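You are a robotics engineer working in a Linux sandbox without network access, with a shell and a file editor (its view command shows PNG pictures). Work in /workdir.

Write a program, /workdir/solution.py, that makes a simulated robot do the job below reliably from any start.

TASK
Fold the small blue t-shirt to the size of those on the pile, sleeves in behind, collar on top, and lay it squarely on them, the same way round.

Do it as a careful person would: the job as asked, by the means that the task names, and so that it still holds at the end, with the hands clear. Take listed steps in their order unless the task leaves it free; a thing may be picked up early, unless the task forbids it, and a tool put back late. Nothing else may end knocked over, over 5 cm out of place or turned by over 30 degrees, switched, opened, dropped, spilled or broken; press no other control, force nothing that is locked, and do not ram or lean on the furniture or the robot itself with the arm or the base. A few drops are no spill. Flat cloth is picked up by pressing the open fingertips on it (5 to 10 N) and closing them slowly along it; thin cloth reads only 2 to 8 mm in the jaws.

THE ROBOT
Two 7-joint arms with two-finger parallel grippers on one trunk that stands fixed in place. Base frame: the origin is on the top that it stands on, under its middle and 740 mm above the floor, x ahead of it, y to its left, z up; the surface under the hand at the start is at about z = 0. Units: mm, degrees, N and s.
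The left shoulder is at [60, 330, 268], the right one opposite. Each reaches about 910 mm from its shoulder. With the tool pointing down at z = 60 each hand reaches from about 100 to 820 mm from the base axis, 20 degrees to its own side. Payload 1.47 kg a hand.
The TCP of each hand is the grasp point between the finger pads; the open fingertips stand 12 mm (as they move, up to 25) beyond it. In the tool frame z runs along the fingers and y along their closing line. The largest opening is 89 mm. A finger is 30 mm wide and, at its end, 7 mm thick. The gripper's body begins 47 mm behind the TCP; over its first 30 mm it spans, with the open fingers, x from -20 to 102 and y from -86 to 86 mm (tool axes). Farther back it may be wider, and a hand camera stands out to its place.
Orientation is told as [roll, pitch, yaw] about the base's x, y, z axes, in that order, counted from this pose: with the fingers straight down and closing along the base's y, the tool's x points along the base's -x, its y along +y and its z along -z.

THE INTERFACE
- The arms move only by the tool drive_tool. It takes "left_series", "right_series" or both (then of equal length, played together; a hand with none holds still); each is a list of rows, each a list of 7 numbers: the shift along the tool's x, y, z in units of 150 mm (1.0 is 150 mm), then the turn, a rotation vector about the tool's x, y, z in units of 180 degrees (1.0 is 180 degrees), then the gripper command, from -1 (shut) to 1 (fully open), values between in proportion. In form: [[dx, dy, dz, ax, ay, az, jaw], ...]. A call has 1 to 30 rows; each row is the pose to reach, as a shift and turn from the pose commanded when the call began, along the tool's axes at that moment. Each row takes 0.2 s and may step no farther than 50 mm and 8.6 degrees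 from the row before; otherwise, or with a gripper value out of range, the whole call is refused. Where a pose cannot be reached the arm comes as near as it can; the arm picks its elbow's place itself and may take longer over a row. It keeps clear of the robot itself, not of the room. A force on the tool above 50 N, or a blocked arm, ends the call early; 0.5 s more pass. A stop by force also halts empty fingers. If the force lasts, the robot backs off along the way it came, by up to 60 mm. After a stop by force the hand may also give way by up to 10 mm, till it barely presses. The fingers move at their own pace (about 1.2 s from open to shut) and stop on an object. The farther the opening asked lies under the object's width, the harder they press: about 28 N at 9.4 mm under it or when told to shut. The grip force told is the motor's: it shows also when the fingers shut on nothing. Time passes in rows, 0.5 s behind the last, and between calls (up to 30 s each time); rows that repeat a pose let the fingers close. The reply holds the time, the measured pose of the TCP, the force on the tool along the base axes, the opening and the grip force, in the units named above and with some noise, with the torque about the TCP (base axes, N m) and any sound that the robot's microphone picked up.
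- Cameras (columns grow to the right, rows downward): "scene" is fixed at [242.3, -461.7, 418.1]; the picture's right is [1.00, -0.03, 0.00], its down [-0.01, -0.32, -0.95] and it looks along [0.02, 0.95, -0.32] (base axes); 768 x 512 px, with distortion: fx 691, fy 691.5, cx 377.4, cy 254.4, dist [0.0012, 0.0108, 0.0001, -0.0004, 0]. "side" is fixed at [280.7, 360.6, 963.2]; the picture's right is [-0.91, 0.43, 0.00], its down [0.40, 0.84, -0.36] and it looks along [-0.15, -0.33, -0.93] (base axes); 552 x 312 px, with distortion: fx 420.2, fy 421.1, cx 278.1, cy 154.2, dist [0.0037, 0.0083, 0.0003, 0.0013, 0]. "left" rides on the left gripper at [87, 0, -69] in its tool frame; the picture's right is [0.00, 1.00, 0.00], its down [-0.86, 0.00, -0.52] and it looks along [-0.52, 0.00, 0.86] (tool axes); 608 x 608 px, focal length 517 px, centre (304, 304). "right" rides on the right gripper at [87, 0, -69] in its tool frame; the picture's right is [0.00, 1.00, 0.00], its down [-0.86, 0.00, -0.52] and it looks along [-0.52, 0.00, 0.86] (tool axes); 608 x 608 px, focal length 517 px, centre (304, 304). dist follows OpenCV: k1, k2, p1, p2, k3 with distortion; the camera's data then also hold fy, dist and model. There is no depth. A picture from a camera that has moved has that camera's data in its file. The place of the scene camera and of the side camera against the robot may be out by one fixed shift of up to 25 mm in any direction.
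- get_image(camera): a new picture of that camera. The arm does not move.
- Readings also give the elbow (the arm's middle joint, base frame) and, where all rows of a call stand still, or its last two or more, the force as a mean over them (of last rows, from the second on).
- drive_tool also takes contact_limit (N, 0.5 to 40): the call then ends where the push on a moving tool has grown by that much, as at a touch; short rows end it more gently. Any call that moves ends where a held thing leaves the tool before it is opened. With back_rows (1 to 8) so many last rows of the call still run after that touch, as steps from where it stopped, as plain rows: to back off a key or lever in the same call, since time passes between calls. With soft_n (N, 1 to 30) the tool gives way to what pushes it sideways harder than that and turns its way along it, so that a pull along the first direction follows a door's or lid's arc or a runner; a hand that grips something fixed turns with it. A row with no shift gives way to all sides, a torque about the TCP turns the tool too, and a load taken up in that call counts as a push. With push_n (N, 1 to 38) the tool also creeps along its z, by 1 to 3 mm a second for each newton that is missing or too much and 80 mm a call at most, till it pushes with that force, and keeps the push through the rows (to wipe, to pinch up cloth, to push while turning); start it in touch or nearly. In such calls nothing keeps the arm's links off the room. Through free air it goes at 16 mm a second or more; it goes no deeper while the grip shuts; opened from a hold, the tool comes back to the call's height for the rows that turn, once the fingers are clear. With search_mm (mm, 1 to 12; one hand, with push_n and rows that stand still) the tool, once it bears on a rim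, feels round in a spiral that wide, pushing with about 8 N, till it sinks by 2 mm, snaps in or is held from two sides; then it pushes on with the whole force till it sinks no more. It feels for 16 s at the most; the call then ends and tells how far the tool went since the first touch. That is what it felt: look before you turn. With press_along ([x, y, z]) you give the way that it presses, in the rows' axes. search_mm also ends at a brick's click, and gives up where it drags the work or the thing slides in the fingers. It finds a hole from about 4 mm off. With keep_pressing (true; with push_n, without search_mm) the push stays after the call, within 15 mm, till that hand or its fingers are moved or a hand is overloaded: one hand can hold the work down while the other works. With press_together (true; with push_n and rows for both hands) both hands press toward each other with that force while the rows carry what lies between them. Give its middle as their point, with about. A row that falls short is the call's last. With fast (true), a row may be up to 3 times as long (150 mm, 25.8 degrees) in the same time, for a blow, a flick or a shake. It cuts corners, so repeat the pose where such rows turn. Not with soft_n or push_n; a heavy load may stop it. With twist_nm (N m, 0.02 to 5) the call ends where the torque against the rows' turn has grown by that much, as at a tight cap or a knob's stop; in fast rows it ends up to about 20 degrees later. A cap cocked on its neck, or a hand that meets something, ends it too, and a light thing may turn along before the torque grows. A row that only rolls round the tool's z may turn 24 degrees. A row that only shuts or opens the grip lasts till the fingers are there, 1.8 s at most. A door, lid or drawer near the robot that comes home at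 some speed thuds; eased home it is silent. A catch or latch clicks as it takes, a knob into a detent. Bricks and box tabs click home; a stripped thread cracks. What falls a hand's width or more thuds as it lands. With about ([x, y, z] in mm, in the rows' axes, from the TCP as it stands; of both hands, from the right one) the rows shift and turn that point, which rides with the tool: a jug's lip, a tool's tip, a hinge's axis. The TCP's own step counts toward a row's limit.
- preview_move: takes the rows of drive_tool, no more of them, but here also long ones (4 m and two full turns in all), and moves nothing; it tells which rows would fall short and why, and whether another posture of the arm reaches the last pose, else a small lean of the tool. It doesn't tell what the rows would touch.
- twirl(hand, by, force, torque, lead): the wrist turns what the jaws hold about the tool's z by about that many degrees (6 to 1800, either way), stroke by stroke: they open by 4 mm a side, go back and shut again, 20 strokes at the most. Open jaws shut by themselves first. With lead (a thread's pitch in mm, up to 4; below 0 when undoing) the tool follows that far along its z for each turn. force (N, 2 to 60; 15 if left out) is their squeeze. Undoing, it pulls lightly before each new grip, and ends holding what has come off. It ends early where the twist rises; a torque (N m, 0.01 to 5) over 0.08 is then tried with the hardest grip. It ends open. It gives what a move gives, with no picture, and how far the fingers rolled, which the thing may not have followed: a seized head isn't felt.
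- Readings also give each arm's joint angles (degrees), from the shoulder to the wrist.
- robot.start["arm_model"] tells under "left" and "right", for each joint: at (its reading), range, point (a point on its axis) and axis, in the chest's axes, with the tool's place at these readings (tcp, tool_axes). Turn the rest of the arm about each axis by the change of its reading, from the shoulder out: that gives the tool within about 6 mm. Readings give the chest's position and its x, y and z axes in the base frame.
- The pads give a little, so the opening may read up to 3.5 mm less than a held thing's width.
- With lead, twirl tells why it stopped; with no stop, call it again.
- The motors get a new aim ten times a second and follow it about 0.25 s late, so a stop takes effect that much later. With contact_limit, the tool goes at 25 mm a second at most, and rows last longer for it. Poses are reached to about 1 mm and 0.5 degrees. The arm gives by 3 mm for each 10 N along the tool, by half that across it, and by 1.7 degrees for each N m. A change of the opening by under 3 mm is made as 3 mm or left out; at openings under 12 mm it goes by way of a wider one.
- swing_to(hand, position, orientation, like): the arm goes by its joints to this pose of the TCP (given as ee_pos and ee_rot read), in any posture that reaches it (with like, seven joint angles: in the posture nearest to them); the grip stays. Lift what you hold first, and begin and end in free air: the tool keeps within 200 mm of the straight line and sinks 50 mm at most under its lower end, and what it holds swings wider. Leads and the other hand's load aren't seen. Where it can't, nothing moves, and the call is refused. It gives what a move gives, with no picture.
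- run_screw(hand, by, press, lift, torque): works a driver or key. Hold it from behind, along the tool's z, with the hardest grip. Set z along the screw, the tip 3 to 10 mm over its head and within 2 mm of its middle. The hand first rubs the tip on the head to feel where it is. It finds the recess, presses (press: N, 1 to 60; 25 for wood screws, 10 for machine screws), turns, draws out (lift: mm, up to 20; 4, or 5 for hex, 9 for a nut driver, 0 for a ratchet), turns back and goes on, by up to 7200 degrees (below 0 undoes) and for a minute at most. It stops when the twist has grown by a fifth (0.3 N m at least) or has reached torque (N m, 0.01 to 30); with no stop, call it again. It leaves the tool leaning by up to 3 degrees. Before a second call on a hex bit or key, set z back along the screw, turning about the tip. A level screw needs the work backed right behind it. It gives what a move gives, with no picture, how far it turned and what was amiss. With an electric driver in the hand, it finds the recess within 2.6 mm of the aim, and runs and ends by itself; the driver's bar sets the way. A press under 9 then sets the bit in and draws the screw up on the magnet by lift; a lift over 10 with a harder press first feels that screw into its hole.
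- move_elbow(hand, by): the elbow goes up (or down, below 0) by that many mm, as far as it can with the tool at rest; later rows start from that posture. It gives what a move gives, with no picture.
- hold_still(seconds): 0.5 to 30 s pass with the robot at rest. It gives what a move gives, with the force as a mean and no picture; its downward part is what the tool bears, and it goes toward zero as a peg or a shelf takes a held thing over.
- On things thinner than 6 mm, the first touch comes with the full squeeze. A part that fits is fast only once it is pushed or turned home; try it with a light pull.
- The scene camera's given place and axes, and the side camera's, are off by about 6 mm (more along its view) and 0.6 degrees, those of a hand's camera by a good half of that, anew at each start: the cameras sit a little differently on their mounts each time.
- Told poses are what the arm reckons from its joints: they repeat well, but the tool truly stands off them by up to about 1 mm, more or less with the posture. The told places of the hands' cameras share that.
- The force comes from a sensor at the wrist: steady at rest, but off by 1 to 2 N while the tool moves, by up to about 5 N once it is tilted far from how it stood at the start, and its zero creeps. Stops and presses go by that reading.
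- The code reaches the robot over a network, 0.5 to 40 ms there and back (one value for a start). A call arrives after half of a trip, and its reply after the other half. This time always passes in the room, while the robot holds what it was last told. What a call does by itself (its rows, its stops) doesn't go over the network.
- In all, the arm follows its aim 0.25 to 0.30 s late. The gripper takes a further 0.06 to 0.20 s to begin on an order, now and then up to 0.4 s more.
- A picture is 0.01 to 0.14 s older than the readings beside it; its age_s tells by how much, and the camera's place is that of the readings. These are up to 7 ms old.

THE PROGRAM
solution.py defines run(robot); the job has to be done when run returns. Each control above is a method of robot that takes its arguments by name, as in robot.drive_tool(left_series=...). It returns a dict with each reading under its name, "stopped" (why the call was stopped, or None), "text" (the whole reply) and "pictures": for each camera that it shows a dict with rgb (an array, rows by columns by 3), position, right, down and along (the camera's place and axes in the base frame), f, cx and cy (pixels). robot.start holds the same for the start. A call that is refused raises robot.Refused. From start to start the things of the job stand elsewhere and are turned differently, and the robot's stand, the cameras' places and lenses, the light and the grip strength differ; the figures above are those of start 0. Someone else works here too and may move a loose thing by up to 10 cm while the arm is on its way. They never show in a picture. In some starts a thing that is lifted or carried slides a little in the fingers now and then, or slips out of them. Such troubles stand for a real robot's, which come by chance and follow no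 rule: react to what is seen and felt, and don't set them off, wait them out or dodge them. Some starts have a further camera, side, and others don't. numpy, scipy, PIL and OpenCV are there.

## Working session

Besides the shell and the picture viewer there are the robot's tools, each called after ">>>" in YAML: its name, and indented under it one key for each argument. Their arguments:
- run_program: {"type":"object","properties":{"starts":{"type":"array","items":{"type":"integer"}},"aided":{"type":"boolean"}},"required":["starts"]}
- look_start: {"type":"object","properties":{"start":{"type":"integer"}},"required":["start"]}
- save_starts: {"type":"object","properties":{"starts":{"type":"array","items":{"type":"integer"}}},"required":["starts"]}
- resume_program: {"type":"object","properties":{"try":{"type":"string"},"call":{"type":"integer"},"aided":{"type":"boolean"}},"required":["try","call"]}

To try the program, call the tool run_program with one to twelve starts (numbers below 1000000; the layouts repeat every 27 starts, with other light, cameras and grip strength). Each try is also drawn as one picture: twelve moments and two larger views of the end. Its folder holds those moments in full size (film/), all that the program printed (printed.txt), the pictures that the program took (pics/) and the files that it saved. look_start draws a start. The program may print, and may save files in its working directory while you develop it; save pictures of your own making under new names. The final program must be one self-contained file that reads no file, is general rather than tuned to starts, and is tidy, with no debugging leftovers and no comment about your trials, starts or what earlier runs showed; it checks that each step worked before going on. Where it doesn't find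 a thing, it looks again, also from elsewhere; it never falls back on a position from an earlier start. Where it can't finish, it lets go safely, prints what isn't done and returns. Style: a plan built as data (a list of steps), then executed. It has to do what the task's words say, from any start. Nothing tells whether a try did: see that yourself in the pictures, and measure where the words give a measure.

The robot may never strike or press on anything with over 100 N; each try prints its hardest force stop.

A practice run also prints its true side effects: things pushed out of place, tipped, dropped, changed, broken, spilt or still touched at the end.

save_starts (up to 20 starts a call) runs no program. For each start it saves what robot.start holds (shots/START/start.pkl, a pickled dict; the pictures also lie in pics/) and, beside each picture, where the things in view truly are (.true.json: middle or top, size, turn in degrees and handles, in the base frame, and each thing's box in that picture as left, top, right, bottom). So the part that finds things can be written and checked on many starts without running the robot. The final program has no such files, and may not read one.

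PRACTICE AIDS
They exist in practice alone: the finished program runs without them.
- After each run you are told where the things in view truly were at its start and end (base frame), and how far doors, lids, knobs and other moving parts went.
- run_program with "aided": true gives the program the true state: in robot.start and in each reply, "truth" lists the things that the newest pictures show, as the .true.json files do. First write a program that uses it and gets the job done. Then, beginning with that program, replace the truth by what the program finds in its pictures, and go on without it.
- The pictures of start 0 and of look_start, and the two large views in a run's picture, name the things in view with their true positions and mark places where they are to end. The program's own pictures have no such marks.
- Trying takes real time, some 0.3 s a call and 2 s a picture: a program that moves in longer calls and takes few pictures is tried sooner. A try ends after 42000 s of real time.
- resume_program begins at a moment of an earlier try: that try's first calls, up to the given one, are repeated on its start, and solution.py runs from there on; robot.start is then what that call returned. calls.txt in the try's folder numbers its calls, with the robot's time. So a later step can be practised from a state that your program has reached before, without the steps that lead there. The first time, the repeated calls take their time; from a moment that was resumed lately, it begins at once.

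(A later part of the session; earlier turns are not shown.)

```bash
cd /workdir && sed -n 520,1060p solution.py
```

```text
        centres, middle = np.array(list(product(range(120, 740, 30), range(-420, 560, 30))), float), footprint.mean(0)

        def framed(q):
            return Frame(q[:2], q[2]).shifted(-middle)

        def worth(q):
            parts = np.r_[min(sample(self.free, framed(q).to_table(footprint)).min() + 10, AMPLE), merit(framed(q))]
            return parts.min() + 0.3 * parts.mean() - 0.06 * abs(q[2] - angle) - 0.03 * max(norm(q[:2] - near) - 250, 0)

        ranked, scatter = [], np.random.default_rng(0)
        for turn in angle + np.arange(-60, 61, 12):
            spread = centres[:, None] + Frame((0, 0), turn).to_table(footprint - middle)
            far = np.max([norm(centres - BASES[hand][:2]) for hand in HANDS], axis=0)
            crowded = np.maximum(135 - norm(spread[:, :, None] - TRUNK[[0, 3, 6], :2]).min((1, 2)), 0)
            rough = np.minimum(sample(self.free, spread).min(1), AMPLE) - 0.5 * crowded - 0.15 * np.abs(far - 480)
            seeds = []
            for centre in centres[np.argsort(-rough)[:100]]:
                if len(seeds) < 9 and all(norm(centre - seed[:2]) > 55 for seed in seeds):
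                    seeds.append(np.r_[centre, turn])
            ranked += [(worth(seed), seed) for seed in seeds]
        for kept, trials, size in ((20, 10, 20), (40, 10, 24), (16, 24, 12), (6, 36, 7), (2, 36, 4)):
            ranked.sort(key=lambda entry: -entry[0])
            for i, _ in product(range(kept), range(trials)):
                if max(entry[0] for entry in ranked) < 22:
                    q = ranked[i][1] + size * scatter.normal(size=3) * [1, 1, 0.3]
                    ranked[i] = max(ranked[i], (worth(q), q), key=lambda entry: entry[0])
        return framed(max(ranked, key=lambda entry: entry[0])[1])


class Frame:
    """Axes on the table: u across a shirt, to the left, and v down from its collar, which points along angle."""

    def __init__(self, origin, angle):
        self.origin, self.angle = np.asarray(origin, float), float(angle)
        self.axes = np.array([toward(self.angle + 90), -toward(self.angle)])

    def to_table(self, uv):
        return self.origin + np.asarray(uv, float) @ self.axes

    def from_table(self, xy):
        return (np.asarray(xy, float) - self.origin) @ self.axes.T

    def turned_about(self, uv, angle):
        pivot = self.to_table(uv)
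        return Frame(pivot + turned(self.origin - pivot, angle), self.angle + angle)

    def shifted(self, uv):
        return Frame(self.to_table(uv), self.angle)

    def path(self, points, ridge, brush=BRUSH):
        """Fingertip path through (u, v, z) points; ridge is the way of the pinched fold, from the collar's.

        Letting go takes one more point: the parted fingers brush on over the edge that they held."""
        points = np.array(points, float)
        path = [pose(self.to_table(p[:2]), p[2], self.angle + ridge) for p in points]
        if brush:
            path[-1][6] = PARTED
            path.append(changed(path[-1], xy=path[-1][:2] + brush * unit(path[-1][:2] - path[-2][:2])))
        return path


# The shirt lying flat, as (u, v) points from the middle of its collar round one side to the hem.

HALF_WIDTH, LENGTH = 155.0, 440.0
HALF_SHAPE = np.array([[0, 12], [22, 9], [41, 0], [58, 16], [145, 57], [245, 110], [194, 199],
                       [HALF_WIDTH, 186], [HALF_WIDTH, LENGTH]])
SHAPE = np.vstack([HALF_SHAPE, HALF_SHAPE[:0:-1] * [-1, 1]])
FOOTPRINT = np.vstack([resample(SHAPE * [0.94, 1], 40), [(u, v) for u in (-70, 70) for v in (100, 220, 340)]])
CUFF = np.array([228.0, 140.0])
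BITE = 28.0
INSET = BITE - JAWS / 2
LOOP = 13.0
TAPER = 12.0
SHOULDER = np.array([152.0, 60.0])
PRINT_DOWN = 143.0
HEM_GRIP = 2 * HALF_WIDTH - 42
SPACING, HEM_SPACING, HEM_SLANT = 116.0, 104.0, 8.0
FOLD_BITE, FOLD_JAWS = 32.0, 50.0
# How far the shirt may be drawn forward before its hem is folded up, and how much room that has to gain.
PULLS = {0: 0.0, 30: 8.0, 55: 8.5, 80: 9.0}


class Lay:
    """Lays the hanging shirt out: both hands go down and back, so that it trails out flat on a site."""

    def __init__(self, site, by_hem=True):
        self.frame = site if by_hem else site.turned_about((0, LENGTH / 2), 180)
        self.hang = LENGTH - BITE - (0 if by_hem else 50)
        self.left = 1 if abs(wrap(self.frame.angle)) < 90 else -1

    def paths(self, width):
        course = ((-35, self.hang + 55), (-22, self.hang + 8), (0.5 * self.hang, 0.46 * self.hang), (self.hang - 12, 9))
        return {h: self.frame.path([(self.left * SIDE[h] * width / 2, v, z) for v, z in course], 90) for h in HANDS}

    def lift(self, left, right):
        """Lifts two grips, whose spins point into the cloth, to hang over the frame, each turned to face the other."""
        line, width = heading(left - right), norm((left - right)[:2])
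        swing = wrap(self.frame.angle + 90 * self.left - 90) - wrap(line - 90)
        middle, above = (left + right)[:2] / 2, self.frame.to_table((0, 170))
        paths, course = {}, ((0, 0), (0.15, 120), (0.6, 290), (1, self.hang + 50))
        for hand, grip in zip(HANDS, (left, right)):
            facing = wrap(line + 90 + 90 * SIDE[hand] - grip[3])
            paths[hand] = [pose(middle + t * (above - middle) + SIDE[hand] * width / 2 * toward(line + t * swing), z,
                                grip[3] + t * (swing + facing)) for t, z in course]
        return paths

    def ways(self, room, left, right):
        """Fits the lift and the lay together."""
        lift, lay = self.lift(left, right), self.paths(HEM_GRIP)
        return room.ways([{h: lift[h] + [changed(p, spin=lift[h][-1][3]) for p in lay[h]] for h in HANDS}])

    def held(self, edge):
        """Whether an edge lies where the hands let go."""
        return self.frame.from_table(np.mean(edge, axis=0))[1] > self.hang - 90


def cuff_path(frame, side, cuff):
    """Draws a sleeve out flat by its cuff, which lies at (u, v) with u counted outward."""
    bite = np.clip(cuff[0] - HALF_WIDTH - 2, 15, BITE)
    v = np.clip(CUFF[1] - 14, cuff[1] - 22, cuff[1] + 3)
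    start = cuff[0] - bite + JAWS / 2
    end = max(CUFF[0] + 2 - bite - 0.6 * max(v - 135, 0), start - 2)
    course = [(start, cuff[1], 0), (start - 8, cuff[1], 13), (end, v, 13)]
    return frame.path(np.array(course) * [side, 1, 1], 0, brush=14)


def sleeve_path(frame, side, crease, cuff):
    """Turns a sleeve over onto the back, about the line at crease."""
    reach, v, end = cuff[0] - BITE - crease, cuff[1], max(cuff[1], min(cuff[1] + 25, CUFF[1] - 10))
    course = [(cuff[0] - INSET, v, 0), (crease + reach - 3, v, 0.3 * reach), (crease + 0.38 * reach, (v + end) / 2, 0.86 * reach),
              (crease - 0.25 * reach, end, 0.76 * reach), (crease - reach + LOOP, end, 16)]
    return frame.path(np.array(course) * [side, 1, 1], 0)


def corner_path(frame, side, crease, corner, slack=0.0):
    """Turns a corner of the hem over onto the back, giving way toward the collar by slack."""
    v, end = corner[1] - 20, 2 * (crease - TAPER) - (corner[0] - BITE) + LOOP
    taut = v + np.clip(LENGTH - corner[1], 0, 20) - slack
    course = [(corner[0] - INSET, v, 0), (corner[0] - BITE, v, 18), (0.6 * corner[0] + 0.4 * end - 5, taut, 42),
              (0.3 * corner[0] + 0.7 * end - 5, taut, 38), (end, taut, 14)]
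    return frame.path(np.array(course) * [side, 1, 1], 0)


def side_paths(frame, side, crease, cuff, corner, slack=0.0):
    """The paths for a side's sleeve and for its corner; the later ones take hold farther in, where there may be more room."""
    return ([sleeve_path(frame, side, crease, cuff - (inset, 0)) for inset in (0, 28)],
            [corner_path(frame, side, crease, corner - inset, slack) for inset in ((0, 0), (0, 25), (24, 0))])


def hem_paths(frame, grips, length, shift=0.0):
    """Carries the hem, taken at two (u, v), over to the shoulders and by shift to the left, folding the shirt to that length.

    The hands stand close together, so they do not cross, and they lean apart."""
    paths, end = [], 2 * length - LENGTH + BITE + LOOP
    for (u, hem), inward in zip(grips, (-1, 1)):
        arm = (hem - BITE - end) / 2
        crease = end + arm
        course = [(u, hem - INSET, 0), (u, crease + 0.8 * arm, 0.35 * arm), (u + shift / 2, crease + 0.2 * arm, 0.75 * arm),
                  (u + shift, crease - 0.4 * arm, 0.65 * arm), (u + shift, end, 24)]
        paths.append([changed(p, lean=inward * HEM_SLANT * frame.axes[0]) for p in frame.path(course, 90)])
    return dict(zip(HANDS, sorted(paths, key=lambda path: -path[0][1])))


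def hem_merit(room, frame):
    """The room for folding the hem up, if need be after the shirt has been drawn forward."""
    best = -np.inf
    for pull, price in PULLS.items():
        if best < 18 - price:
            paths = hem_paths(frame.shifted((0, -pull)), [(HEM_SPACING / 2, LENGTH), (-HEM_SPACING / 2, LENGTH)], 212)
            best = max(best, room.fit({hand: [path[0], path[2], path[5]] for hand, path in paths.items()})[0] - 5 - price)
    return best


def folding_merit(room, frame):
    """The room that the arms have for the three folds in this frame."""
    merits = [hem_merit(room, frame)]
    for side in (1, -1):
        paths = sleeve_path(frame, side, 92, CUFF)[::4], corner_path(frame, side, 92, (HALF_WIDTH, LENGTH))[::4]
        together = room.best_fit(*paths)[0]
        merits.append(together if together > 0 else max(together, min(min(room.best_fit(path)[0] for path in paths) - 15, 0)))
    return merits


def side_merit(room, frame, side):
    """The room for turning that side over if need be by one hand, first the corner and then the sleeve."""
    parts = side_paths(frame, side, 92, CUFF, np.array([HALF_WIDTH, LENGTH]))
    return min(max(room.best_fit(path)[0] - 4 * rank for rank, path in enumerate(paths)) for paths in parts)


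def site_merit(room, frame):
    paths = {hand: path[::2] for hand, path in Lay(frame).paths(HEM_GRIP).items()}
    return [min(room.fit(paths, pinch=False)[0] + 8, AMPLE), *folding_merit(room, frame)]


class Packet:
    """The folded shirt on the table, in a frame that runs down its middle."""

    def __init__(self, patch, frame):
        self.frame, self.profile = frame, Profile(patch, frame)
        self.width = sum(self.profile.chest())
        self.length = np.median(self.profile.bottom(np.arange(-60, 61, 10)))
        self.fullness = patch.sum() * CELL ** 2 / (self.width * self.length)
        self.overhang = overhang(patch, self.frame, self.width, self.length)
        self.bite = FOLD_BITE

    def grip(self, u):
        """The v at which a hand stands to pinch the fold."""
        return self.profile.bottom(u) - self.bite + FOLD_JAWS / 2

    def lift(self, frame, u):
        """The path that takes the packet, lying in this frame, by its fold at u and lifts it until it hangs."""
        hang = self.length - self.bite
        return frame.path([(u, self.grip(u), 0), (u, 0.8 * hang, 0.7 * hang), (u, 0.7 * hang, hang + 125)], 90, brush=0)

    def turns(self, room, angle):
        """Ways for one hand to draw the packet round by the middle of its fold, until its collar points about that way.

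        Each is the fingertip's path and the frame in which it ends; the best comes first."""
        turns, grip = [], self.grip(0)
        corners = [(u * self.width / 2, v * self.length) for u in (-1, 1) for v in (0, 0.5, 1)]
        full = (angle - self.frame.angle) % 360
        pulls = [(0, 0), *product((70, 140, 210), (0, 2, 4, 6))]
        for turn, (pull, when) in product((full, full - 25, full - 335, full - 360), pulls):
            frames = [self.frame, self.frame.shifted((0, 5))]
            for k in range(8):
                frames += [frames[-1].shifted((0, pull))] * bool(pull and k == when)
                frames.append(frames[-1].turned_about((0, grip - 140), turn / 8))
            path = [pose(f.to_table((0, grip)), 12 * (i > 0), f.angle + 90) for i, f in enumerate(frames)]
            path += frames[-1].path([(0, grip, 12), (0, grip + 30, 10)], 90)[1:]
            frames.append(frames[-1].shifted((0, 30)))
            lying = min(sample(room.free, f.to_table(corners)).min() for f in frames[2:])
            if lying > -40:
                taking = room.fit({h: self.lift(frames[-1].shifted((0, 20)), -SIDE[h] * SPACING / 2)[:2] for h in HANDS})[0]
                parts = [room.best_fit(path)[0], min(lying + 5, AMPLE), taking]
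                merit = min(parts) + 0.3 * np.mean(parts) - 0.01 * (pull + abs(turn)) - 0.1 * abs(wrap(frames[-1].angle - angle))
                turns.append((merit, path, frames[-1]))
        return [entry[1:] for entry in sorted(turns, key=lambda entry: -entry[0])]

    def transfer(self, pile, hand, slant, short):
        """The path that hangs the packet by its fold and trails it over the pile, ending short of its place.

        All the way the fingers point by slant toward the other hand."""
        u = SIDE[hand] * max(self.width - 54, SPACING) / 2
        length = (self.length + 2 * pile.length) / 3
        z, hang = pile.height + 14, length - self.bite
        start, end = -35 + min(short, 30), (pile.length + length) / 2 + 2 - self.bite - short
        take = self.lift(self.frame, -u)
        course = [(start, z + hang + 53), (start + 12, z + hang - 14 - min(short, 50)),
                  (0.48 * end, z + 0.62 * (hang - short)), (end, z + 20)]
        give = pile.frame.path([(u, v, height) for v, height in course], 90)
        path = take + [changed(p, spin=take[0][3] + wrap(pile.frame.angle - self.frame.angle - 180)) for p in give]
        return [changed(p, lean=SIDE[hand] * slant * toward(p[3])) for p in path]


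def overhang(patch, frame, width, length):
    """How far the patch stands out over a rectangle that has its collar at the frame."""
    return (np.abs(frame.from_table(outline(patch)) - (0, length / 2)) - (width / 2, length / 2)).max()


def edge_grips(patch, first, second):
    """Grips just inside of an edge's two corners, their spins pointing along it."""
    along, depth = unit(second - first), depth_in(patch)
    inward = turned(along, 90)
    grips = []
    for corner, way in ((first, along), (second, -along)):
        for offset in range(21, 50, 4):
            line = corner + offset * way + np.arange(-25, 40)[:, None] * inward
            edge = line[np.argmax(sample(depth, line) > 0)]
            if sample(depth, edge + BITE * inward) > 12:
                break
        grips.append(pose(edge + INSET * inward, 0, heading(way)))
    return grips


def straight_edges(ring):
    """Edges of the outline that could be the hem, likeliest first: (doubt, first end, second end)."""
    index = cKDTree(ring).query([tip[0] for tip in tips(ring, widest=145)])[1]
    edges = []
    for first, last in permutations(index, 2):
        run = np.roll(ring, -first, 0)[:(last - first) % len(ring) + 1]
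        length, along = norm(run[-1] - run[0]), unit(run[-1] - run[0])
        if not 250 < length < 350 or len(run) * 3 > 1.15 * length:
            continue
        s, off = ((run[6:-6] - run[0]) @ np.array([along, turned(along, 90)]).T).T
        curve = np.polyval(np.polyfit(s, off, 2), s)
        legs = ring[first - 22] - run[0], ring[(last + 22) % len(ring)] - run[-1]
        slants = [wrap(heading(leg) - heading(along) - 90) for leg in legs]
        doubt = abs(length - 2 * HALF_WIDTH + 8) / 16 + (off - curve).std() / 1.2 + np.ptp(curve) / 15 + np.abs(slants).sum() / 50
        edges.append((doubt, run[0], run[-1]))
    return sorted((edge for edge in edges if edge[0] < 5.5), key=lambda edge: edge[0])


def end_corners(ring, way):
    """The two corners at that end of the outline, counter-clockwise."""
    def merit(pair):
        (a, _, a_angle), (b, _, b_angle) = pair
        return (a + b) @ way / 2 - 0.5 * abs((b - a) @ turned(way, 90) - 2 * HALF_WIDTH + 15) - 0.15 * (a_angle + b_angle)
    first, second = max(permutations(tips(ring, widest=150), 2), key=merit)
    return first[0], second[0]


def nearest_corners(ring, frame, corner):
    """The outline's places next to a flat shirt's corner and its mirror image, counter-clockwise, and how far off they lie."""
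    corners = frame.to_table([corner, corner * [-1, 1]])
    gaps, index = cKDTree(ring).query(corners if corner[1] > LENGTH / 2 else corners[::-1])
    return tuple(ring[index]), gaps.sum()


class Profile:
    """The edges of a patch of cloth in a shirt's frame."""

    ACROSS, DOWN = np.arange(-300, 301, 2.0), np.arange(-80, 541, 2.0)

    def __init__(self, patch, frame):
        self.frame = frame
        uv = np.dstack(np.meshgrid(self.ACROSS, self.DOWN))
        self.inside = sample(patch.astype(np.float32), frame.to_table(uv)) > 0.5

    def side(self, side, v):
        """How far out that side lies at these v."""
        return np.interp(v, self.DOWN, np.where(self.inside, side * self.ACROSS, -300).max(1) + 1)

    def chest(self):
        """How far out the folded sides lie on the left and on the right."""
        return [np.median(self.side(side, np.arange(60, 190, 10))) for side in (1, -1)]

    def middle(self):
        left, right = self.chest()
        return (left - right) / 2

    def cuff(self, side):
        """Where to take that side's cuff, a little below its upper corner, with u counted outward."""
        v = np.arange(50, 216, 2.0)
        out = self.side(side, v)
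        if out.max() < HALF_WIDTH + 22:
            return np.array([self.side(side, 130), 130])
        upper = v[np.argmax(np.where(out > HALF_WIDTH + 20, out - 0.6 * v, -np.inf))]
        return np.array([self.side(side, upper + 26), upper + 26])

    def top(self, u):
        return np.interp(u, self.ACROSS, np.where(self.inside, self.DOWN[:, None], 540).min(0) - 1)

    def bottom(self, u):
        return np.interp(u, self.ACROSS, np.where(self.inside, self.DOWN[:, None], -80).max(0) + 1)


def shoulder_line(u):
    return np.interp(np.abs(u), *HALF_SHAPE[:5].T)


def settled(patch, frame, sides, span=(230, 400)):
    """The frame that fits the collar and the straight sides; sides tells their u, or None where they are folded in."""
    depth = depth_in(patch)
    u, v = np.linspace(-80, 80, 21), np.linspace(*span, 12)
    collar = np.c_[u, shoulder_line(u)]
    free = [side for side, at in sides.items() if at is None]
    profile = Profile(patch, frame)

    def misfit(q):
        at = {**sides, **dict(zip(free, q[3:]))}
        points = np.vstack([collar] + [np.c_[side * (at[side] - (side in free) * TAPER * v / LENGTH), v] for side in at])
        moved = Frame(frame.origin + q[:2], frame.angle + q[2] / 4)
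        return sample(depth, moved.to_table(points))
    start = np.r_[0, 0, 0, [np.median(profile.side(side, v)) for side in free]]
    q = least_squares(misfit, start, loss="soft_l1", f_scale=3.0,
                      jac=lambda q: np.stack([misfit(q + e) - misfit(q - e) for e in np.eye(len(q))], 1) / 2).x
    return Frame(frame.origin + q[:2], frame.angle + q[2] / 4)


def squared(patch, frame):
    """The frame of a folded shirt: square to its fold and its sides, and beginning where the collar's tips would be."""
    ring = outline(patch)
    ring = ring[frame.from_table(ring)[:, 1] > 55]

    def misfit(q):
        u, v = frame.turned_about((0, 110), q[0] / 2).from_table(ring).T
        return np.max([u - q[1], -u - q[2], v - q[3]], axis=0)
    u, v = frame.from_table(ring).T
    q = least_squares(misfit, [0, u.max() - 4, -u.min() - 4, v.max() - 4], loss="soft_l1", f_scale=2.0).x
    frame = frame.turned_about((0, 110), q[0] / 2).shifted(((q[1] - q[2]) / 2, 0))
    return frame.shifted((0, Profile(patch, frame).top(np.arange(-60, 61, 5)).mean() - 8))


def best_match(patch, expected, print_at):
    """The frame in which most of the patch's outline follows that of a flat shirt, and the share that does.

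    A print in its place counts too. Where two fit about equally well, the one whose collar points the expected way is taken."""
    home = Frame((600, 0), 0)
    depth = depth_in(filled(home.to_table(SHAPE)))
    sleeves = filled(home.to_table([(-270, 50), (270, 50), (230, 225), (-230, 225)]))
    reward = np.exp(-(depth / 10) ** 2) - np.clip(-depth / 30 - 0.4, 0, 1) * np.where(sleeves, 0.3, 1.5)
    ring, middle = outline(patch, 10.0), GRID[patch].mean(0)
    middles = np.array(list(product(range(-84, 85, 12), range(140, 321, 12))))
    matches = []
    for angle in range(-180, 180, 4):
        scores = sample(reward, home.to_table(Frame(middle, angle).from_table(ring) + middles[:, None])).mean(1)
        if print_at is not None:
            scores += 0.09 * np.exp(-(norm(Frame(middle, angle).from_table(print_at) + middles - (0, PRINT_DOWN)) / 45) ** 2)
        matches.append((scores.max(), Frame(middle, angle).shifted(-middles[scores.argmax()])))
    share, frame = max(matches, key=lambda m: m[0] + 0.07 * (expected is not None and abs(wrap(m[1].angle - expected)) < 25))
    return frame, share


def lying_open(patch, frame):
    """The frame, refined, and how far the patch is from a shirt spread out in it (1 is just fit to fold)."""
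    frame = settled(patch, frame, {1: HALF_WIDTH, -1: HALF_WIDTH})
    profile = Profile(patch, frame)
    u, v = np.linspace(-80, 80, 21), np.linspace(240, 390, 16)
    sides = np.abs([profile.side(side, v) - HALF_WIDTH for side in (1, -1)])
    collar = np.abs(profile.top(u) - shoulder_line(u))
    hem = np.abs(profile.bottom(1.4 * u) - LENGTH)
    return frame, max(sides.mean() / 9, sides.max() / 25, collar.mean() / 9, hem.max() / 25)


HIGH, CLOSE = 680.0, 480.0
TIGHT, TOO_TIGHT = -12.0, -24.0
BRISKLY = {"step": 100, "turn": 22, "fast": True}
GENTLY = {"step": 36}
FEELING = {"step": 36, "contact_limit": 10.0}
PILE_GUESS = 55.0
ONE_LAYER, MOST_LAYERS, ALL_LAYERS = 1.0, 4.4, 5.25
TIME_LIMIT, TIME_TO_REDO = 850.0, 280.0
MOST_SETBACKS = 6


def backed(p, by):
    """The pose drawn back along the fingers."""
    return np.r_[p[:3] - by * axes_of(p)[:, 2], p[3:]]


class Pile:
    """A folded shirt's rectangle at the height of its top, with the frame at its collar."""

    def __init__(self, view, patch, height):
        self.height = height
        corners = cv2.boxPoints(cv2.minAreaRect(outline(patch).astype(np.float32))).astype(float)
        short, long = sorted((corners[1] - corners[0], corners[2] - corners[1]), key=norm)
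        self.width, self.length, self.middle = norm(short), norm(long), corners.mean(0)
        self.fullness = patch.sum() * CELL ** 2 / (self.width * self.length)
        pale = cv2.morphologyEx(view.logo(patch).astype(np.uint8), cv2.MORPH_CLOSE, disc(4))
        logo = patches(ndimage.binary_fill_holes(pale), 1200)
        self.print = logo[0] if logo else None
        self.logo = GRID[logo[0]].mean(0) if logo else None
        if logo and long @ (self.logo - self.middle) > 0:
            long = -long
        self.frame = Frame(self.middle + long / 2, heading(long))

    def corners(self, margin=0.0):
        u, v = self.width / 2 + margin, self.length + margin
        return self.frame.to_table([(u, -margin), (u, v), (-u, v), (-u, -margin)])

    def shade(self, view):
        """The cells that the pile covers in a view of the table."""
        foot = self.corners(9)
        top = view.eye[:2] + (foot - view.eye[:2]) * view.eye[2] / (view.eye[2] - self.height)
        return filled(cv2.convexHull(np.vstack([foot, top]).astype(np.float32))[:, 0])

    def fault(self, view, patch, shirt, slack):
        """What is wrong with a shirt that has been laid on the pile, or None; slack widens the limits by so many mm."""
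        profile, down, across = Profile(patch, self.frame), np.arange(44, self.length - 20, 4), np.arange(-64, 65, 4)
        edges = [profile.side(side, down) - self.width / 2 for side in (1, -1)] + [profile.bottom(across) - self.length]
        bulges = [edge - np.maximum(ndimage.grey_opening(edge, 23, mode="nearest"), 0) for edge in edges]
        wider = np.median(edges[0]) + np.median(edges[1])
        longer = np.median(edges[2]) - profile.top(across).min()
        print_at = self.frame.from_table(shirt.logo)
        u, v = np.moveaxis(self.frame.from_table(GRID) - print_at, -1, 0)
        chest = (depth_in(patch) > 20) & (depth_in(shirt.print) < -9) & (np.abs(u) < 68) & (v > -63) & (v < 47)
        creases = (view.creases() & chest).sum() * CELL ** 2
        beyond = overhang(patch, self.frame, self.width, self.length)
        astray = max(abs(print_at[0]) - 22, abs(print_at[1] - PRINT_DOWN + 9) - 28, beyond - 24)
        faults = {
            "the shirt is creased": shirt.print.sum() < (0.85 - 0.01 * slack) * self.print.sum() or creases > 450 + 20 * slack,
            "the shirt lies askew": astray > slack,
            "the shirt is too large": wider > 22 + slack or longer > 36 + slack,
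            "a part of the shirt sticks out": max(bulge.max() for bulge in bulges) > 12 + slack / 2,
        }
        return next((fault for fault, found in faults.items() if found), None)


class Job:
    def __init__(self, robot):
        self.arms = Arms(robot)
        self.top = self.room = self.pile = self.frame = self.patch = self.packet = self.shirt_at = self.print_at = None
        self.seen_from = self.last_lay = self.expected = self.way_back = self.sides = None
        self.face_up = True
        self.on_pile = self.stacked = self.taut = False
        self.sites, self.misses, self.lays_undone = {}, 0, 0

    def time_left(self):
        return TIME_LIMIT - self.arms.reply["time_s"]

    # Moving

    def move(self, paths, **options):
        stopped = self.arms.go(paths, **options)
        if stopped:
            raise (Miss if "blocked" in stopped else Setback)(stopped)

    def route(self, goals):
        """The way for the empty hands to their goals, one after the other or by their own sides if they would meet."""
        at = dict(self.arms.at)
        goals = {**at, **goals}
        ahead = {h: changed(p, xy=(max(p[0], 360), p[1]), z=max(p[2], 330)) for h, p in at.items()}
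        routes = [[goals], *([{**at, h: goals[h]}, goals] for h in HANDS), [PARKED, goals]]
        routes += [[{**at, h: PARKED[h]}, PARKED, goals] for h in HANDS]
        routes += [[PARKED, {**PARKED, h: goals[h]}, goals] for h in HANDS]
        routes += [[ahead, {**ahead, h: PARKED[h]}, PARKED, goals] for h in HANDS]
        routes = [{h: [stop[h] for stop in route] for h in HANDS} for route in routes]
        tried = []
        for route in sorted(routes, key=lambda route: 2 * len(route["left"]) - min(self.spare(route), 12)):
            tried.append((self.arms.shortfall(route), route))
            if tried[-1][0] == 0:
                break
        return min(tried, key=lambda entry: entry[0])[1]

    def spare(self, route):
        """The least room that the arms have on a route."""
        stops = {h: [self.arms.at[h]] + route[h] for h in HANDS}
        poses = {h: np.vstack([np.linspace(a, b, 16)[1:-1] for a, b in zip(way, way[1:])]) for h, way in stops.items()}
        return self.room.ease_of_both(poses).min()

    def follow(self, route):
        """Goes briskly where there is room, gently where it is tight, and feels its way where the arms may touch."""
        spare = self.spare(route)
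        self.arms.go(route, **(BRISKLY if spare > 0 else GENTLY if spare > TIGHT else FEELING))

    def travel(self, route):
        self.follow(route)
        if max(norm(self.arms.position(h) - route[h][-1][:3]) for h in HANDS) > 15:
            raise Miss("the hands do not get where they should")

    def park(self):
        for _ in range(3):
            self.follow(self.route(PARKED))
            for hand in HANDS:
                self.arms.straighten(hand)
            if all(map(self.arms.parked, HANDS)):
                return
        raise Setback("the hands cannot be drawn back")

    def choose(self, ways, least=TOO_TIGHT):
```

```bash
cd /workdir && sed -n 1060,1583p solution.py
```

```text
    def choose(self, ways, least=TOO_TIGHT):
        """The roomiest of the ways that the robot can follow: the route to its start and its paths, or None."""
        tried = []
        for spare, paths in ways:
            if spare < least or len(tried) == 4 or (tried and tried[-1][0] == 0):
                break
            above = {h: changed(backed(path[0], 20), z=path[0][2] + 110, opening=JAWS) for h, path in paths.items()}
            route = self.route({**PARKED, **above})
            short = self.arms.shortfall({h: route[h] + paths.get(h, [])[:-1] for h in HANDS})
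            tried.append((short, route, paths))
        best = min(tried, key=lambda entry: entry[0], default=(np.inf,))
        return best[1:] if best[0] < 14 else None

    def pinch(self, way, jaws=JAWS, thickness=4.0, force=6.0, least=ONE_LAYER):
        """Takes at least so many mm of cloth where the paths begin, and returns the rest of them.

        A hand that misses while the other holds tries again farther in."""
        if way is None:
            raise Setback("the arms have no room for the next move")
        route, paths = way
        jaws, force = jaws + 8 * min(self.misses, 2), min(force + self.misses, 9)
        grips = {h: changed(path[0], opening=0) for h, path in paths.items()}
        self.travel(route)
        self.seen_from = None
        self.gather({h: [changed(backed(grip, thickness + 7), opening=jaws)] for h, grip in grips.items()}, thickness, force)
        self.way_back = [{h: changed(grip, z=self.arms.at[h][2] + 8) for h, grip in grips.items()}]
        for hand, grip in grips.items():
            if len(grips) == 2 and not self.holding([hand]) and self.holding([OTHER[hand]]):
                above = backed(changed(grip, xy=grip[:2] + 5 * unit(grips[OTHER[hand]][:2] - grip[:2])), thickness + 9)
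                self.gather({hand: [above, changed(above, opening=jaws + 14)]}, thickness, min(force + 1, 9))
        if not self.holding(paths, least):
            self.misses += 1
            raise Miss("the fingers catch too little cloth")
        self.misses = 0
        return {h: path[1:] for h, path in paths.items()}

    def gather(self, approach, thickness, force):
        """Presses the parted fingertips on the cloth and shuts them along it."""
        self.move(approach, step=40)
        still = 4 + int(thickness // 20) * 8
        self.move({h: [self.arms.at[h]] * still + [changed(self.arms.at[h], opening=0)] for h in approach}, push_n=force)

    def holding(self, hands, least=ONE_LAYER):
        return all(self.arms.opening(hand) >= least for hand in hands)

    def allow_for_grips(self, paths, usual, rate, own=0.7):
        """A grip that is thicker than usual has gathered more cloth: its path ends earlier, by rate for each mm.

        Of a difference between the hands only the share own counts; fingers that point on ahead take up a little cloth too."""
        onward = {h: unit(path[-1][:2] - path[-2][:2]) for h, path in paths.items()}
        taken = {h: own * rate * self.arms.opening(h) + 0.19 * path[-2][4:6] @ onward[h] for h, path in paths.items()}
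        common = np.mean([rate * (self.arms.opening(h) - usual) - taken[h] for h in paths])
        eased = {}
        for hand, path in paths.items():
            back = np.clip(common + taken[hand], -12, 28) * onward[hand]
            eased[hand] = [changed(p, xy=p[:2] - min(i / (len(path) - 2), 1) * back) for i, p in enumerate(path)]
        return eased

    def carry(self, paths, step):
        """Carries the cloth along the paths and remembers the way."""
        self.move({h: [changed(p, opening=0) for p in path] for h, path in paths.items()}, step=step)
        self.way_back += [dict(zip(paths, stop)) for stop in zip(*paths.values())]

    def apart(self, by, rise=0.0):
        """The hands' poses, so much farther from each other."""
        at = self.arms.at
        way = unit(at["left"][:2] - at["right"][:2])
        return {h: changed(at[h], xy=at[h][:2] + SIDE[h] * by / 2 * way, z=at[h][2] + rise) for h in HANDS}

    def draw_taut(self, widest):
        """Moves the hands apart until the cloth between them pulls; returns how far apart to keep the fingertips."""
        at = self.arms.at
        self.taut = True
        taut = self.arms.go(self.apart(max(widest - norm(at["left"][:2] - at["right"][:2]), 10)), step=10, contact_limit=2.0)
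        left, right = (at[h][:3] + FINGERTIP * axes_of(at[h])[:, 2] for h in HANDS)
        return norm(left - right) - (8 if taut else 0)

    def put_down(self, paths, step):
        self.carry({h: path[:-1] for h, path in paths.items()}, step)
        self.release(paths)

    def release(self, paths):
        """Parts the fingers, brushes on to the paths' ends, rises and parks."""
        self.way_back = None
        self.arms.go({h: [path[-2], path[-1], changed(path[-1], z=path[-1][2] + 30), changed(path[-1], z=path[-1][2] + 110)]
                      for h, path in paths.items()}, step=42)
        if self.taut:
            self.come_free()
        self.park()

    def come_free(self):
        """Taut cloth may stay hooked on the fingers: slackens it as far as there is room, and feels that the hands can part."""
        for rise in (30, 90, 90):
            slack = next((by for by in (50, 35, 20) if arms_apart(self.apart(-by, rise)) > 15), 0)
            self.arms.go(self.apart(-slack, rise), contact_limit=4.0)
            if not self.arms.go(self.apart(slack + 50), contact_limit=5.0):
                break
        self.taut = False

    def let_go(self):
        """Takes what the hands hold back down to where they got it, opens them and parks them."""
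        at, stops, self.way_back = self.arms.at, self.way_back, None
        if stops:
            self.arms.go({h: [changed(stop[h], opening=0) for stop in stops[::-1]] for h in stops[0]})
            self.arms.go({h: changed(at[h], opening=JAWS) for h in stops[0]})
        self.arms.go({h: changed(at[h], z=max(at[h][2] + 30, 200), opening=max(at[h][6], JAWS)) for h in HANDS})
        if self.taut:
            self.come_free()
        if self.room:
            self.park()

    # Looking

    def look(self, xy, height):
        """A picture from straight above, by the hand of that side."""
        hand = "left" if xy[1] > 40 else "right"
        nearest, farthest = (300, 480) if height > CLOSE else (200, 600)
        x = np.clip(xy[0], nearest, min(farthest, self.room.wall - 110))
        self.travel(self.route({**PARKED, hand: eye([x, xy[1], height], 0, 0)}))
        return self.arms.picture(hand)

    def look_at_whole(self, xy, z):
        """A close view that shows the whole patch of cloth next to xy."""
        for height in (CLOSE, CLOSE, HIGH):
            view = View(self.look(xy, height), z)
            found = patches(view.cloth, 6000)
            if found:
                patch = min(found, key=lambda p: norm(GRID[p] - xy).min())
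                middle = GRID[patch].mean(0)
                if view.whole(patch) and norm(middle - xy) < 45:
                    return view, patch
                xy = middle
        return None, None

    def find_shirt(self, height, z):
        """Looks for the shirt where it was last, then all over the table, until all of it has been seen."""
        if self.seen_from == height:
            return
        views, xy, asked = [], self.shirt_at, height
        elsewhere = [(380, 10), (380, 300), (380, -280)]
        for _ in range(7):
            views.append(View(self.look(xy, height), z))
            seen = np.any([v.seen for v in views], axis=0)
            found = patches(merged(views, [v.cloth & ~self.pile.shade(v) for v in views]), 9000)
            if not found and not elsewhere:
                break
            if not found:
                xy, height = elsewhere.pop(0), HIGH
                continue
            self.patch = ndimage.binary_fill_holes(found[0])
            self.shirt_at = GRID[self.patch].mean(0)
            cut = (depth_in(self.patch) > -5) & ~seen
            if not cut.any() or len(views) > 3:
                pale = merged(views, [v.logo(self.patch & v.cloth) for v in views])
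                self.print_at = GRID[pale].mean(0) if pale.sum() * CELL ** 2 > 250 else None
                self.seen_from = asked
                return
            xy, height = (GRID[cut].mean(0) + self.shirt_at) / 2, HIGH
        raise Setback("the shirt is not to be seen")

    def find_pile(self, xy):
        """The pile next to xy, or None. The first time, its height is measured by how its print shifts between two views."""
        z = self.pile.height if self.pile else PILE_GUESS
        view, patch = self.look_at_whole(xy, z)
        pile = view and Pile(view, patch, z)
        if pile is None or pile.fullness < 0.85 or pile.logo is None:
            return None
        if self.pile:
            return pile
        for shift in (110, 70):
            aside = View(self.look(view.eye[:2] + (0, -shift if -80 < view.eye[1] <= 40 else shift), CLOSE), z)
            again = [Pile(aside, part, z).logo for part in patches(aside.cloth, 6000)]
            shifts = [logo - pile.logo for logo in again if logo is not None and norm(logo - pile.logo) < 35]
            if shifts:
                base = aside.eye[:2] - view.eye[:2]
                height = view.eye[2] - (view.eye[2] - z) / (1 - shifts[0] @ base / (base @ base))
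                view = View(view.picture, height)
                return Pile(view, min(patches(view.cloth, 6000), key=lambda part: norm(GRID[part] - pile.middle).min()), height)
        return None

    def find_edges(self):
        """Fits the frame to the sides that still lie open, or else to those that are folded in at the chest."""
        self.find_shirt(HIGH, 5.0)
        profile, v = Profile(self.patch, self.frame), np.arange(230, 400, 10)
        lying = {side: HALF_WIDTH for side in (1, -1) if np.median(profile.side(side, v)) > HALF_WIDTH - 16}
        folded = {side: None for side in (1, -1) if profile.side(side, 130) < HALF_WIDTH - 25}
        if lying or folded:
            self.frame = settled(self.patch, self.frame, lying or folded, (230, 400) if lying else (60, 230))
        return Profile(self.patch, self.frame)

    def find_packet(self):
        self.shirt_at = self.frame.to_table((0, 112))
        self.find_shirt(CLOSE, 12.0)
        middle, _, angle = cv2.minAreaRect(outline(self.patch).astype(np.float32))
        frame = Frame(middle, self.frame.angle + wrap(4 * (angle - self.frame.angle)) / 4).shifted((0, -110))
        self.packet = packet = Packet(self.patch, squared(self.patch, frame))
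        self.frame = packet.frame
        wider, longer = packet.width - self.pile.width, packet.length - self.pile.length
        if not (-20 < wider < 27 and -20 < longer < 30) or packet.fullness < 0.87 or packet.overhang > 16:
            raise Setback("the folded shirt is out of shape")

    # Spreading out

    def site(self, angle):
        """The best place for folding with the collar pointing about that way."""
        if angle not in self.sites:
            self.sites[angle] = self.room.site(FOOTPRINT, lambda f: site_merit(self.room, f), angle, self.shirt_at)
        return self.sites[angle]

    def edges_to_lift(self, ring, match):
        """The edges that the shirt may be lifted by, the most promising first, each with whether it is the hem."""
        def held(edge):
            return self.last_lay is not None and self.last_lay.held(edge)
        edges = [((a, b), True) for _, a, b in straight_edges(ring)
                 if not held((a, b)) and (match is None or match.from_table((a + b) / 2)[1] > LENGTH - 70)][:1]
        if match:
            ends = [(*nearest_corners(ring, match, HALF_SHAPE[-1]), True), (*nearest_corners(ring, match, SHOULDER), False)]
            edges += [(edge, is_hem) for edge, _, is_hem in sorted(ends, key=lambda end: end[1] + 90 * held(end[0]))]
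        elif self.last_lay:
            edges.append((end_corners(ring, -self.last_lay.frame.axes[1]), True))
        return [(edge, is_hem) for edge, is_hem in edges if norm(edge[0] - edge[1]) > 165]

    def lay_out_by_edge(self, edge, is_hem, face_up):
        """Takes the hem or the shoulders by their corners and lays the shirt out with that face showing."""
        grips = edge_grips(self.patch, *edge)
        wearers = grips[::-1] if self.face_up == is_hem else grips
        for angle, hands in [(0, wearers[::-1] if is_hem else wearers)] if face_up else [(0, wearers), (180, wearers[::-1])]:
            if hands[0][1] - hands[1][1] < -120:
                continue
            lay = Lay(self.site(angle), by_hem=is_hem or face_up)
            way = self.choose(lay.ways(self.room, *hands))
            if way:
                self.lay_out(lay, self.pinch(way), 2 * HALF_WIDTH + (10 if is_hem else 60))
                self.face_up, self.expected = face_up, lay.frame.angle + (0 if is_hem else 180)
                return True
        return False

    def lay_out_by_tips(self, ring):
        """Takes two tips that lie well apart."""
        def merit(pair):
            return -abs(norm(pair[0][0] - pair[1][0]) - 320) - 0.3 * (pair[0][2] + pair[1][2])
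        lay = Lay(self.site(0))
        pairs = sorted(combinations(tips(ring, widest=160), 2), key=merit, reverse=True)
        for pair in pairs[self.misses // 2:]:
            grips = sorted((pose(place + 20 * inward, 0, heading(inward)) for place, inward, _ in pair), key=lambda p: -p[1])
            way = self.choose(lay.ways(self.room, *grips), TIGHT - 6)
            if way:
                self.lay_out(lay, self.pinch(way, jaws=50, thickness=8), 400)
                self.face_up, self.expected = True, None
                return True
        return False

    def lay_out(self, lay, paths, widest):
        """Lifts the pinched shirt, draws it taut and lays it out."""
        self.carry({hand: path[:3] for hand, path in paths.items()}, 48)
        width = self.draw_taut(widest) if self.holding(HANDS) else HEM_GRIP
        spins = {h: self.arms.at[h][3] for h in HANDS}
        spare, paths = self.room.fit(lay.paths(width), spins, pinch=False)
        while spare < 0 and width > HEM_GRIP + 10:
            width -= 20
            spare, paths = self.room.fit(lay.paths(width), spins, pinch=False)
        if spare < TOO_TIGHT:
            raise Setback("there is no room to lay the shirt out")
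        self.shirt_at, self.last_lay = lay.frame.to_table((0, 235)), lay
        self.put_down(paths, 48)

    def move_to_site(self, xy, z, thickness):
        """One hand lifts the shirt at one place and puts it down where there is room."""
        site = self.site(0).to_table((0, 180))
        ridge = heading(site - xy) + 90
        path = [pose(xy, z, ridge), pose(xy, z + 330, ridge)]
        path += Frame(site, ridge - 90).path([(0, 0, z + 330), (0, 30, 40)], 90, brush=5)
        self.put_down(self.pinch(self.choose(self.room.ways(shared(path))), jaws=60, thickness=thickness), 40)
        self.shirt_at, self.last_lay, self.expected = site, None, None

    # The steps: each looks, and tells that it is done or else makes one more attempt

    def survey(self, attempt):
        shift = 60 * attempt
        wide = {"left": eye([380 + shift, 300, HIGH], 0, 0), "right": eye([380 + shift, -280, HIGH], 0, 0)}
        halfway = {h: changed(at, xy=wide[h][:2] + [40, 0], z=420, spin=0.6 * at[3]) for h, at in self.arms.at.items()}
        self.move({h: [halfway[h], wide[h]] for h in HANDS}, step=90, turn=20, fast=True)
        views = [View(self.arms.picture(hand), 0) for hand in HANDS]
        self.move({"left": eye([380, 10 + shift, HIGH], 0, 0), "right": PARKED["right"]}, step=100, fast=True)
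        views.append(View(self.arms.picture("left"), 0))
        cloth = np.any([v.cloth for v in views], axis=0) & np.all([v.cloth | ~v.seen for v in views], axis=0)
        found = sorted(patches(cloth, 3000), key=lambda p: GRID[p].mean(0)[1])
        if not found:
            return False
        self.top = bare_top(views, cloth)
        self.room = Room(self.top, cloth, 70.0)
        pile = next(filter(None, (self.find_pile(GRID[patch].mean(0)) for patch in found)), None)
        if pile is None:
            self.park()
            return False
        self.take_pile(pile)
        loose = patches(cloth & ~filled(pile.corners(20)), 3000)
        self.shirt_at = GRID[loose[0] if loose else self.top].mean(0)
        return True

    def take_pile(self, pile):
        self.pile, self.room = pile, Room(self.top, filled(pile.corners(7)), pile.height + 12)

    def clear_pile(self, attempt):
        """Takes the shirt off the pile if it has come to lie badly there."""
        if not self.on_pile:
            return True
        if self.misses < 2:
            self.move_to_site(self.pile.middle, self.pile.height + 8, 35)
        self.on_pile = self.stacked = False
        self.lays_undone += 1
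        self.take_pile(self.find_pile(self.pile.middle) or self.pile)
        return True

    def spread(self, attempt):
        """Lifts the shirt by two ends and lays it out, until it lies flat and face down where it can be folded."""
        self.find_shirt(HIGH if self.last_lay else CLOSE, 5.0)
        match, share = best_match(self.patch, self.expected, self.print_at)
        self.frame, misfit = lying_open(self.patch, match)
        if self.print_at is not None or misfit < 2:
            self.face_up = self.print_at is not None
        profile = Profile(self.patch, self.frame)
        sleeves = min(profile.side(side, np.arange(50, 216, 2.0)).max() for side in (1, -1)) - HALF_WIDTH
        if misfit < 1 and not self.face_up and (sleeves > 14 or attempt > 3):
            merits = {side: side_merit(self.room, self.frame, side) for side in (1, -1)}
            if min(merits.values()) > -5 - attempt and hem_merit(self.room, self.frame) > TOO_TIGHT + 4:
                self.sides, self.last_lay = sorted(merits, key=lambda side: min(merits[side], 15)), None
                return True
        if self.time_left() < 0:
            raise Setback("the time is up")
        ring = outline(self.patch)
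        stuck = self.misses >= 3 or (attempt % 6 == 5 and misfit > 2 and share < 0.45 + 0.02 * attempt)
        edges = [] if stuck else self.edges_to_lift(ring, match if share > 0.42 else None)
        laid = any(self.lay_out_by_edge(*edge, face_up) for face_up in (False, True) for edge in edges)
        if not laid and not self.lay_out_by_tips(ring):
            self.move_to_site(self.shirt_at, 0, 35)
        return False

    def draw_sleeves(self, attempt):
        """Takes the cuffs and draws the sleeves out flat."""
        self.find_shirt(HIGH, 5.0)
        self.frame = lying_open(self.patch, self.frame)[0]
        profile = Profile(self.patch, self.frame)
        cuffs = {side: profile.cuff(side) for side in (1, -1)}
        if attempt == 2 or min(cuff[0] for cuff in cuffs.values()) > CUFF[0] - (55 if attempt else 16):
            return True
        way = self.choose(self.room.ways(shared(*(cuff_path(self.frame, side, cuff) for side, cuff in cuffs.items()))), TIGHT)
        if way:
            paths = self.pinch(way)
            self.carry({hand: path[:1] for hand, path in paths.items()}, 20)
            self.arms.go({hand: changed(path[1], opening=0) for hand, path in paths.items()}, step=5, contact_limit=1.0)
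            early = {hand: self.arms.at[hand][:2] - path[1][:2] for hand, path in paths.items()}
            self.release({hand: [changed(p, xy=p[:2] + early[hand]) for p in path[1:]] for hand, path in paths.items()})
        return False

    def fold_side(self, attempt, rank):
        """Turns the sleeve and the hem's corner over together, or one after the other where the arms are in each other's way.

        The side with less room goes first, and is folded in farther since the other one presses it outward."""
        profile, side, crease = self.find_edges(), self.sides[rank], self.pile.width / 2 + (-6, 2)[rank]
        hem = profile.bottom(side * (profile.side(side, 370) - 25))
        cuff, corner = profile.cuff(side), np.array([profile.side(side, hem - 30), hem])
        sleeve_out, corner_out = cuff[0] > self.pile.width / 2 + 39, corner[0] > self.pile.width / 2 + 15
        if not sleeve_out and not corner_out:
            off = profile.side(side, np.arange(70, 231, 10)) - self.pile.width / 2
            if np.abs(off).max() > 27 or profile.bottom(0) < LENGTH - 60:
                raise Setback("the side is not folded straight")
            return True
        sleeves, corners = side_paths(self.frame, side, crease, cuff, corner)
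        if not corner_out:
            sleeves = side_paths(self.frame, side, crease - 14, cuff, corner)[0]
        choices = [(pair, TIGHT) for pair in product(sleeves, corners[:2]) if sleeve_out and corner_out and not attempt]
        alone = side_paths(self.frame, side, crease, cuff, corner, slack=15 * sleeve_out)[1] if corner_out else sleeves
        choices += [([path], least) for least in (0, TIGHT, TOO_TIGHT) for path in alone]
        way = next(filter(None, (self.choose(self.room.ways(shared(*paths)), least) for paths, least in choices)), None)
        self.shirt_at = self.frame.to_table((0, 230))
        self.put_down(self.allow_for_grips(self.pinch(way), 3.0, 14), 30)
        return False

    def fold_hem(self, attempt):
        """Both hands take the hem up to the shoulders."""
        profile = self.find_edges()
        if profile.bottom(0) < 0.75 * LENGTH:
            self.find_packet()
            return True
        left, right = (profile.side(side, profile.bottom(0) - 30) for side in (1, -1))
        middle, half = (left - right) / 2, max(left + right - 54, HEM_SPACING) / 2
        grips = [(u, profile.bottom(u)) for u in (middle + half, middle - half)]

        def ways(pull):
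            paths = hem_paths(self.frame.shifted((0, -pull)), grips, self.pile.length - 6, profile.middle() - middle)
            return self.room.ways([paths], leans=MORE_LEANS)
        pull = max(PULLS, key=lambda pull: min(ways(pull)[0][0], 18) - PULLS[pull]) if attempt < 2 else 0
        way = None if pull else self.choose(ways(0), TIGHT - 6)
        if way is None:
            self.draw_forward(profile.top(0), pull or 30)
        else:
            self.shirt_at = self.frame.to_table((0, 112))
            self.put_down(self.allow_for_grips(self.pinch(way, thickness=10, force=8), 2.8, 14), 36)
        return False

    def draw_forward(self, neck, pull):
        """Draws the shirt along by its collar, to make room at the hem."""
        path = self.frame.path([(0, neck + INSET + v, z) for v, z in ((0, 0), (-6, 12), (10 - pull, 10))], 90, brush=6)
        self.put_down(self.pinch(self.choose(self.room.ways(shared(path), leans=MORE_LEANS))), 20)
        self.frame = self.frame.shifted((0, -pull))

    def turn_round(self, attempt):
        """Turns the packet on the table so that, laid over, it has its collar where those on the pile have theirs."""
        self.find_packet()
        angle = self.pile.frame.angle + 180
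        if abs(wrap(self.frame.angle - angle)) < 50:
            return True
        for path, expected in self.packet.turns(self.room, angle)[:4]:
            way = self.choose(self.room.ways(shared(path)), TIGHT)
            if way:
                paths = self.pinch(way, jaws=FOLD_JAWS, thickness=14, force=8)
                self.frame = expected
                self.put_down(paths, 36)
                return False
        raise Setback("there is no room to turn the shirt")

    def way_to_pile(self):
        """The way for both hands, upright if they can; where one cannot follow to the end, they stop short of the place."""
        ways = []
        for short, slants in product((0, 15, 30, 50, 85, 125), ((0, 0), (20, 0), (0, 20), (40, 0), (0, 40))):
            price = 0.6 * short + 0.15 * sum(slants)
            if all(way[0] < 5 - price for way in ways) or len(ways) < 3:
                share = {h: self.packet.transfer(self.pile, h, slant, short) for h, slant in zip(HANDS, slants)}
                fits = self.room.ways([share], leans=MORE_LEANS, twisting=0.4)
                ways += [(min(spare, 5) - price, paths) for spare, paths in fits if spare > TIGHT - 3]
        return self.choose(sorted(ways, key=lambda way: -way[0]), -np.inf)

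    def stack(self, attempt):
        """Both hands lift the packet by its fold and lay it over onto the pile; layers that they do not hold would unfold."""
        if self.stacked:
            return True
        self.find_packet()
        self.take_pile(self.find_pile(self.pile.middle) or self.pile)
        self.packet.bite += 4 * min(self.misses, 2)
        least = (ALL_LAYERS, MOST_LAYERS, ONE_LAYER)[min(attempt, 2)]
        paths = self.pinch(self.way_to_pile(), jaws=FOLD_JAWS, thickness=14, force=8, least=least)
        paths = self.allow_for_grips(paths, 7.1, 5.3, own=0.4)
        for first, last, step in ((0, 2, 36), (2, 3, 36), (3, -1, 30)):
            try:
                self.carry({h: path[first:last] for h, path in paths.items()}, step)
                if last == 3:
                    self.move({hand: [self.arms.at[hand]] * 2 for hand in paths})
            finally:
                self.on_pile = first > 0 and not any(self.holding([hand]) for hand in paths)
            if last > 0 and not self.holding(paths):
                raise Setback("the folded shirt has slipped out of the fingers")
        self.on_pile = self.stacked = True
        self.release(paths)
        return False

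    def settle(self, attempt):
        """Draws the shirt by its fold into its place if it lies short of that, and checks how it lies."""
        pile = self.pile
        view, patch = self.look_at_whole(pile.middle, pile.height + 25)
        shirt = None if view is None else Pile(view, patch, pile.height + 25)
        if shirt is None or shirt.logo is None:
            raise Setback("the shirt's print does not show on the pile")
        offset = pile.frame.from_table(shirt.logo) - (0, PRINT_DOWN)
        if offset[1] > -37 or attempt == 2:
            fault = pile.fault(view, patch, shirt, 2 * self.lays_undone if self.time_left() > TIME_TO_REDO else 4)
            if fault:
                raise Setback(fault)
            self.park()
            return True
        grip, z = self.packet.length + offset[1] - 3, pile.height + 12
        pull = max(0.9 * (-offset[1] - 35), 8)
        path = pile.frame.path([(0, grip, z), (0, grip + 6, z + 12), (0, grip + pull, z + 14)], 90)
        way = self.choose(self.room.ways(shared(path), leans=MORE_LEANS, twisting=0.4))
        self.put_down(self.pinch(way, jaws=FOLD_JAWS, thickness=20, force=8), 24)
        return False


# What to do, by which step with which arguments, and how many attempts it is given.
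PLAN = [
    ("find the shirt and the pile", Job.survey, (), 3),
    ("keep the pile clear", Job.clear_pile, (), 4),
    ("spread the shirt out face down", Job.spread, (), 14),
    ("draw the sleeves out", Job.draw_sleeves, (), 3),
    ("fold one side and its sleeve in", Job.fold_side, (0,), 6),
    ("fold the other side and its sleeve in", Job.fold_side, (1,), 6),
    ("fold the hem up", Job.fold_hem, (), 5),
    ("turn the folded shirt round", Job.turn_round, (), 4),
    ("lay the shirt on the pile", Job.stack, (), 6),
    ("draw it into place", Job.settle, (), 3),
]
BEGIN_AGAIN = 1


def complete(job, step, arguments, attempts):
    for attempt in range(attempts):
        try:
            if step(job, attempt, *arguments):
                return
        except Miss as miss:
            print(f"Trying again: {miss}.")
            job.let_go()
    raise Setback("it does not work out")


def run(robot):
    job, at, setbacks = Job(robot), 0, 0
    while at < len(PLAN):
        name, step, arguments, attempts = PLAN[at]
        try:
            complete(job, step, arguments, attempts)
            at += 1
        except Exception as trouble:
            print(f"Could not {name}: {trouble}.")
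            setbacks += 1
            try:
                job.let_go()
            except (Setback, robot.Refused) as more:
                print(f"The hands could not be parked: {more}.")
            if at < BEGIN_AGAIN or setbacks > MOST_SETBACKS or job.time_left() < (TIME_TO_REDO if job.on_pile else 0):
                print("Not done: " + "; ".join(entry[0] for entry in PLAN[at:]) + ".")
                return
            at = BEGIN_AGAIN
    print("The shirt lies folded on the pile.")
```

```bash
cd /workdir && cat runs/024_start168/pics/162_right.json; echo; cat runs/024_start168/printed.txt; head -12 runs/024_start168/calls.txt | cut -c1-220; tail -22 runs/024_start168/calls.txt | cut -c1-200; ls runs/024_start168/film
```

```text
{"position": [336.1, -258.8, 478.8], "right": [-0.0007, -1.0, 0.0068], "down": [-1.0, 0.0007, 0.0029], "along": [-0.0029, -0.0068, -1.0], "f": 516.9, "cx": 304.0, "cy": 304.0, "age_s": 0.028}
The shirt lies folded on the pile.
1 2.6 s drive_tool
2 2.6 s get_image
3 2.7 s get_image
4 4.2 s drive_tool
5 4.2 s get_image
6 4.5 s preview_move
7 5.8 s drive_tool
8 5.8 s get_image
9 6.0 s preview_move
10 7.1 s drive_tool
11 7.1 s get_image
12 7.3 s preview_move
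118 197.9 s get_image
119 198.0 s preview_move
120 199.4 s drive_tool
121 199.4 s get_image
122 200.2 s preview_move
123 200.2 s preview_move
124 203.0 s drive_tool
125 205.6 s drive_tool
126 208.5 s drive_tool
127 211.1 s drive_tool
128 213.6 s drive_tool
129 214.6 s drive_tool
130 217.8 s drive_tool
131 219.6 s drive_tool
132 219.7 s preview_move
133 221.6 s drive_tool
134 222.9 s swing_to
135 223.0 s preview_move
136 223.9 s drive_tool
137 224.0 s get_image
138 224.1 s preview_move
139 225.1 s drive_tool
00_0s.png
01_39s.png
02_62s.png
03_74s.png
04_88s.png
05_106s.png
06_118s.png
07_143s.png
08_160s.png
09_179s.png
10_211s.png
11_225s.png
```

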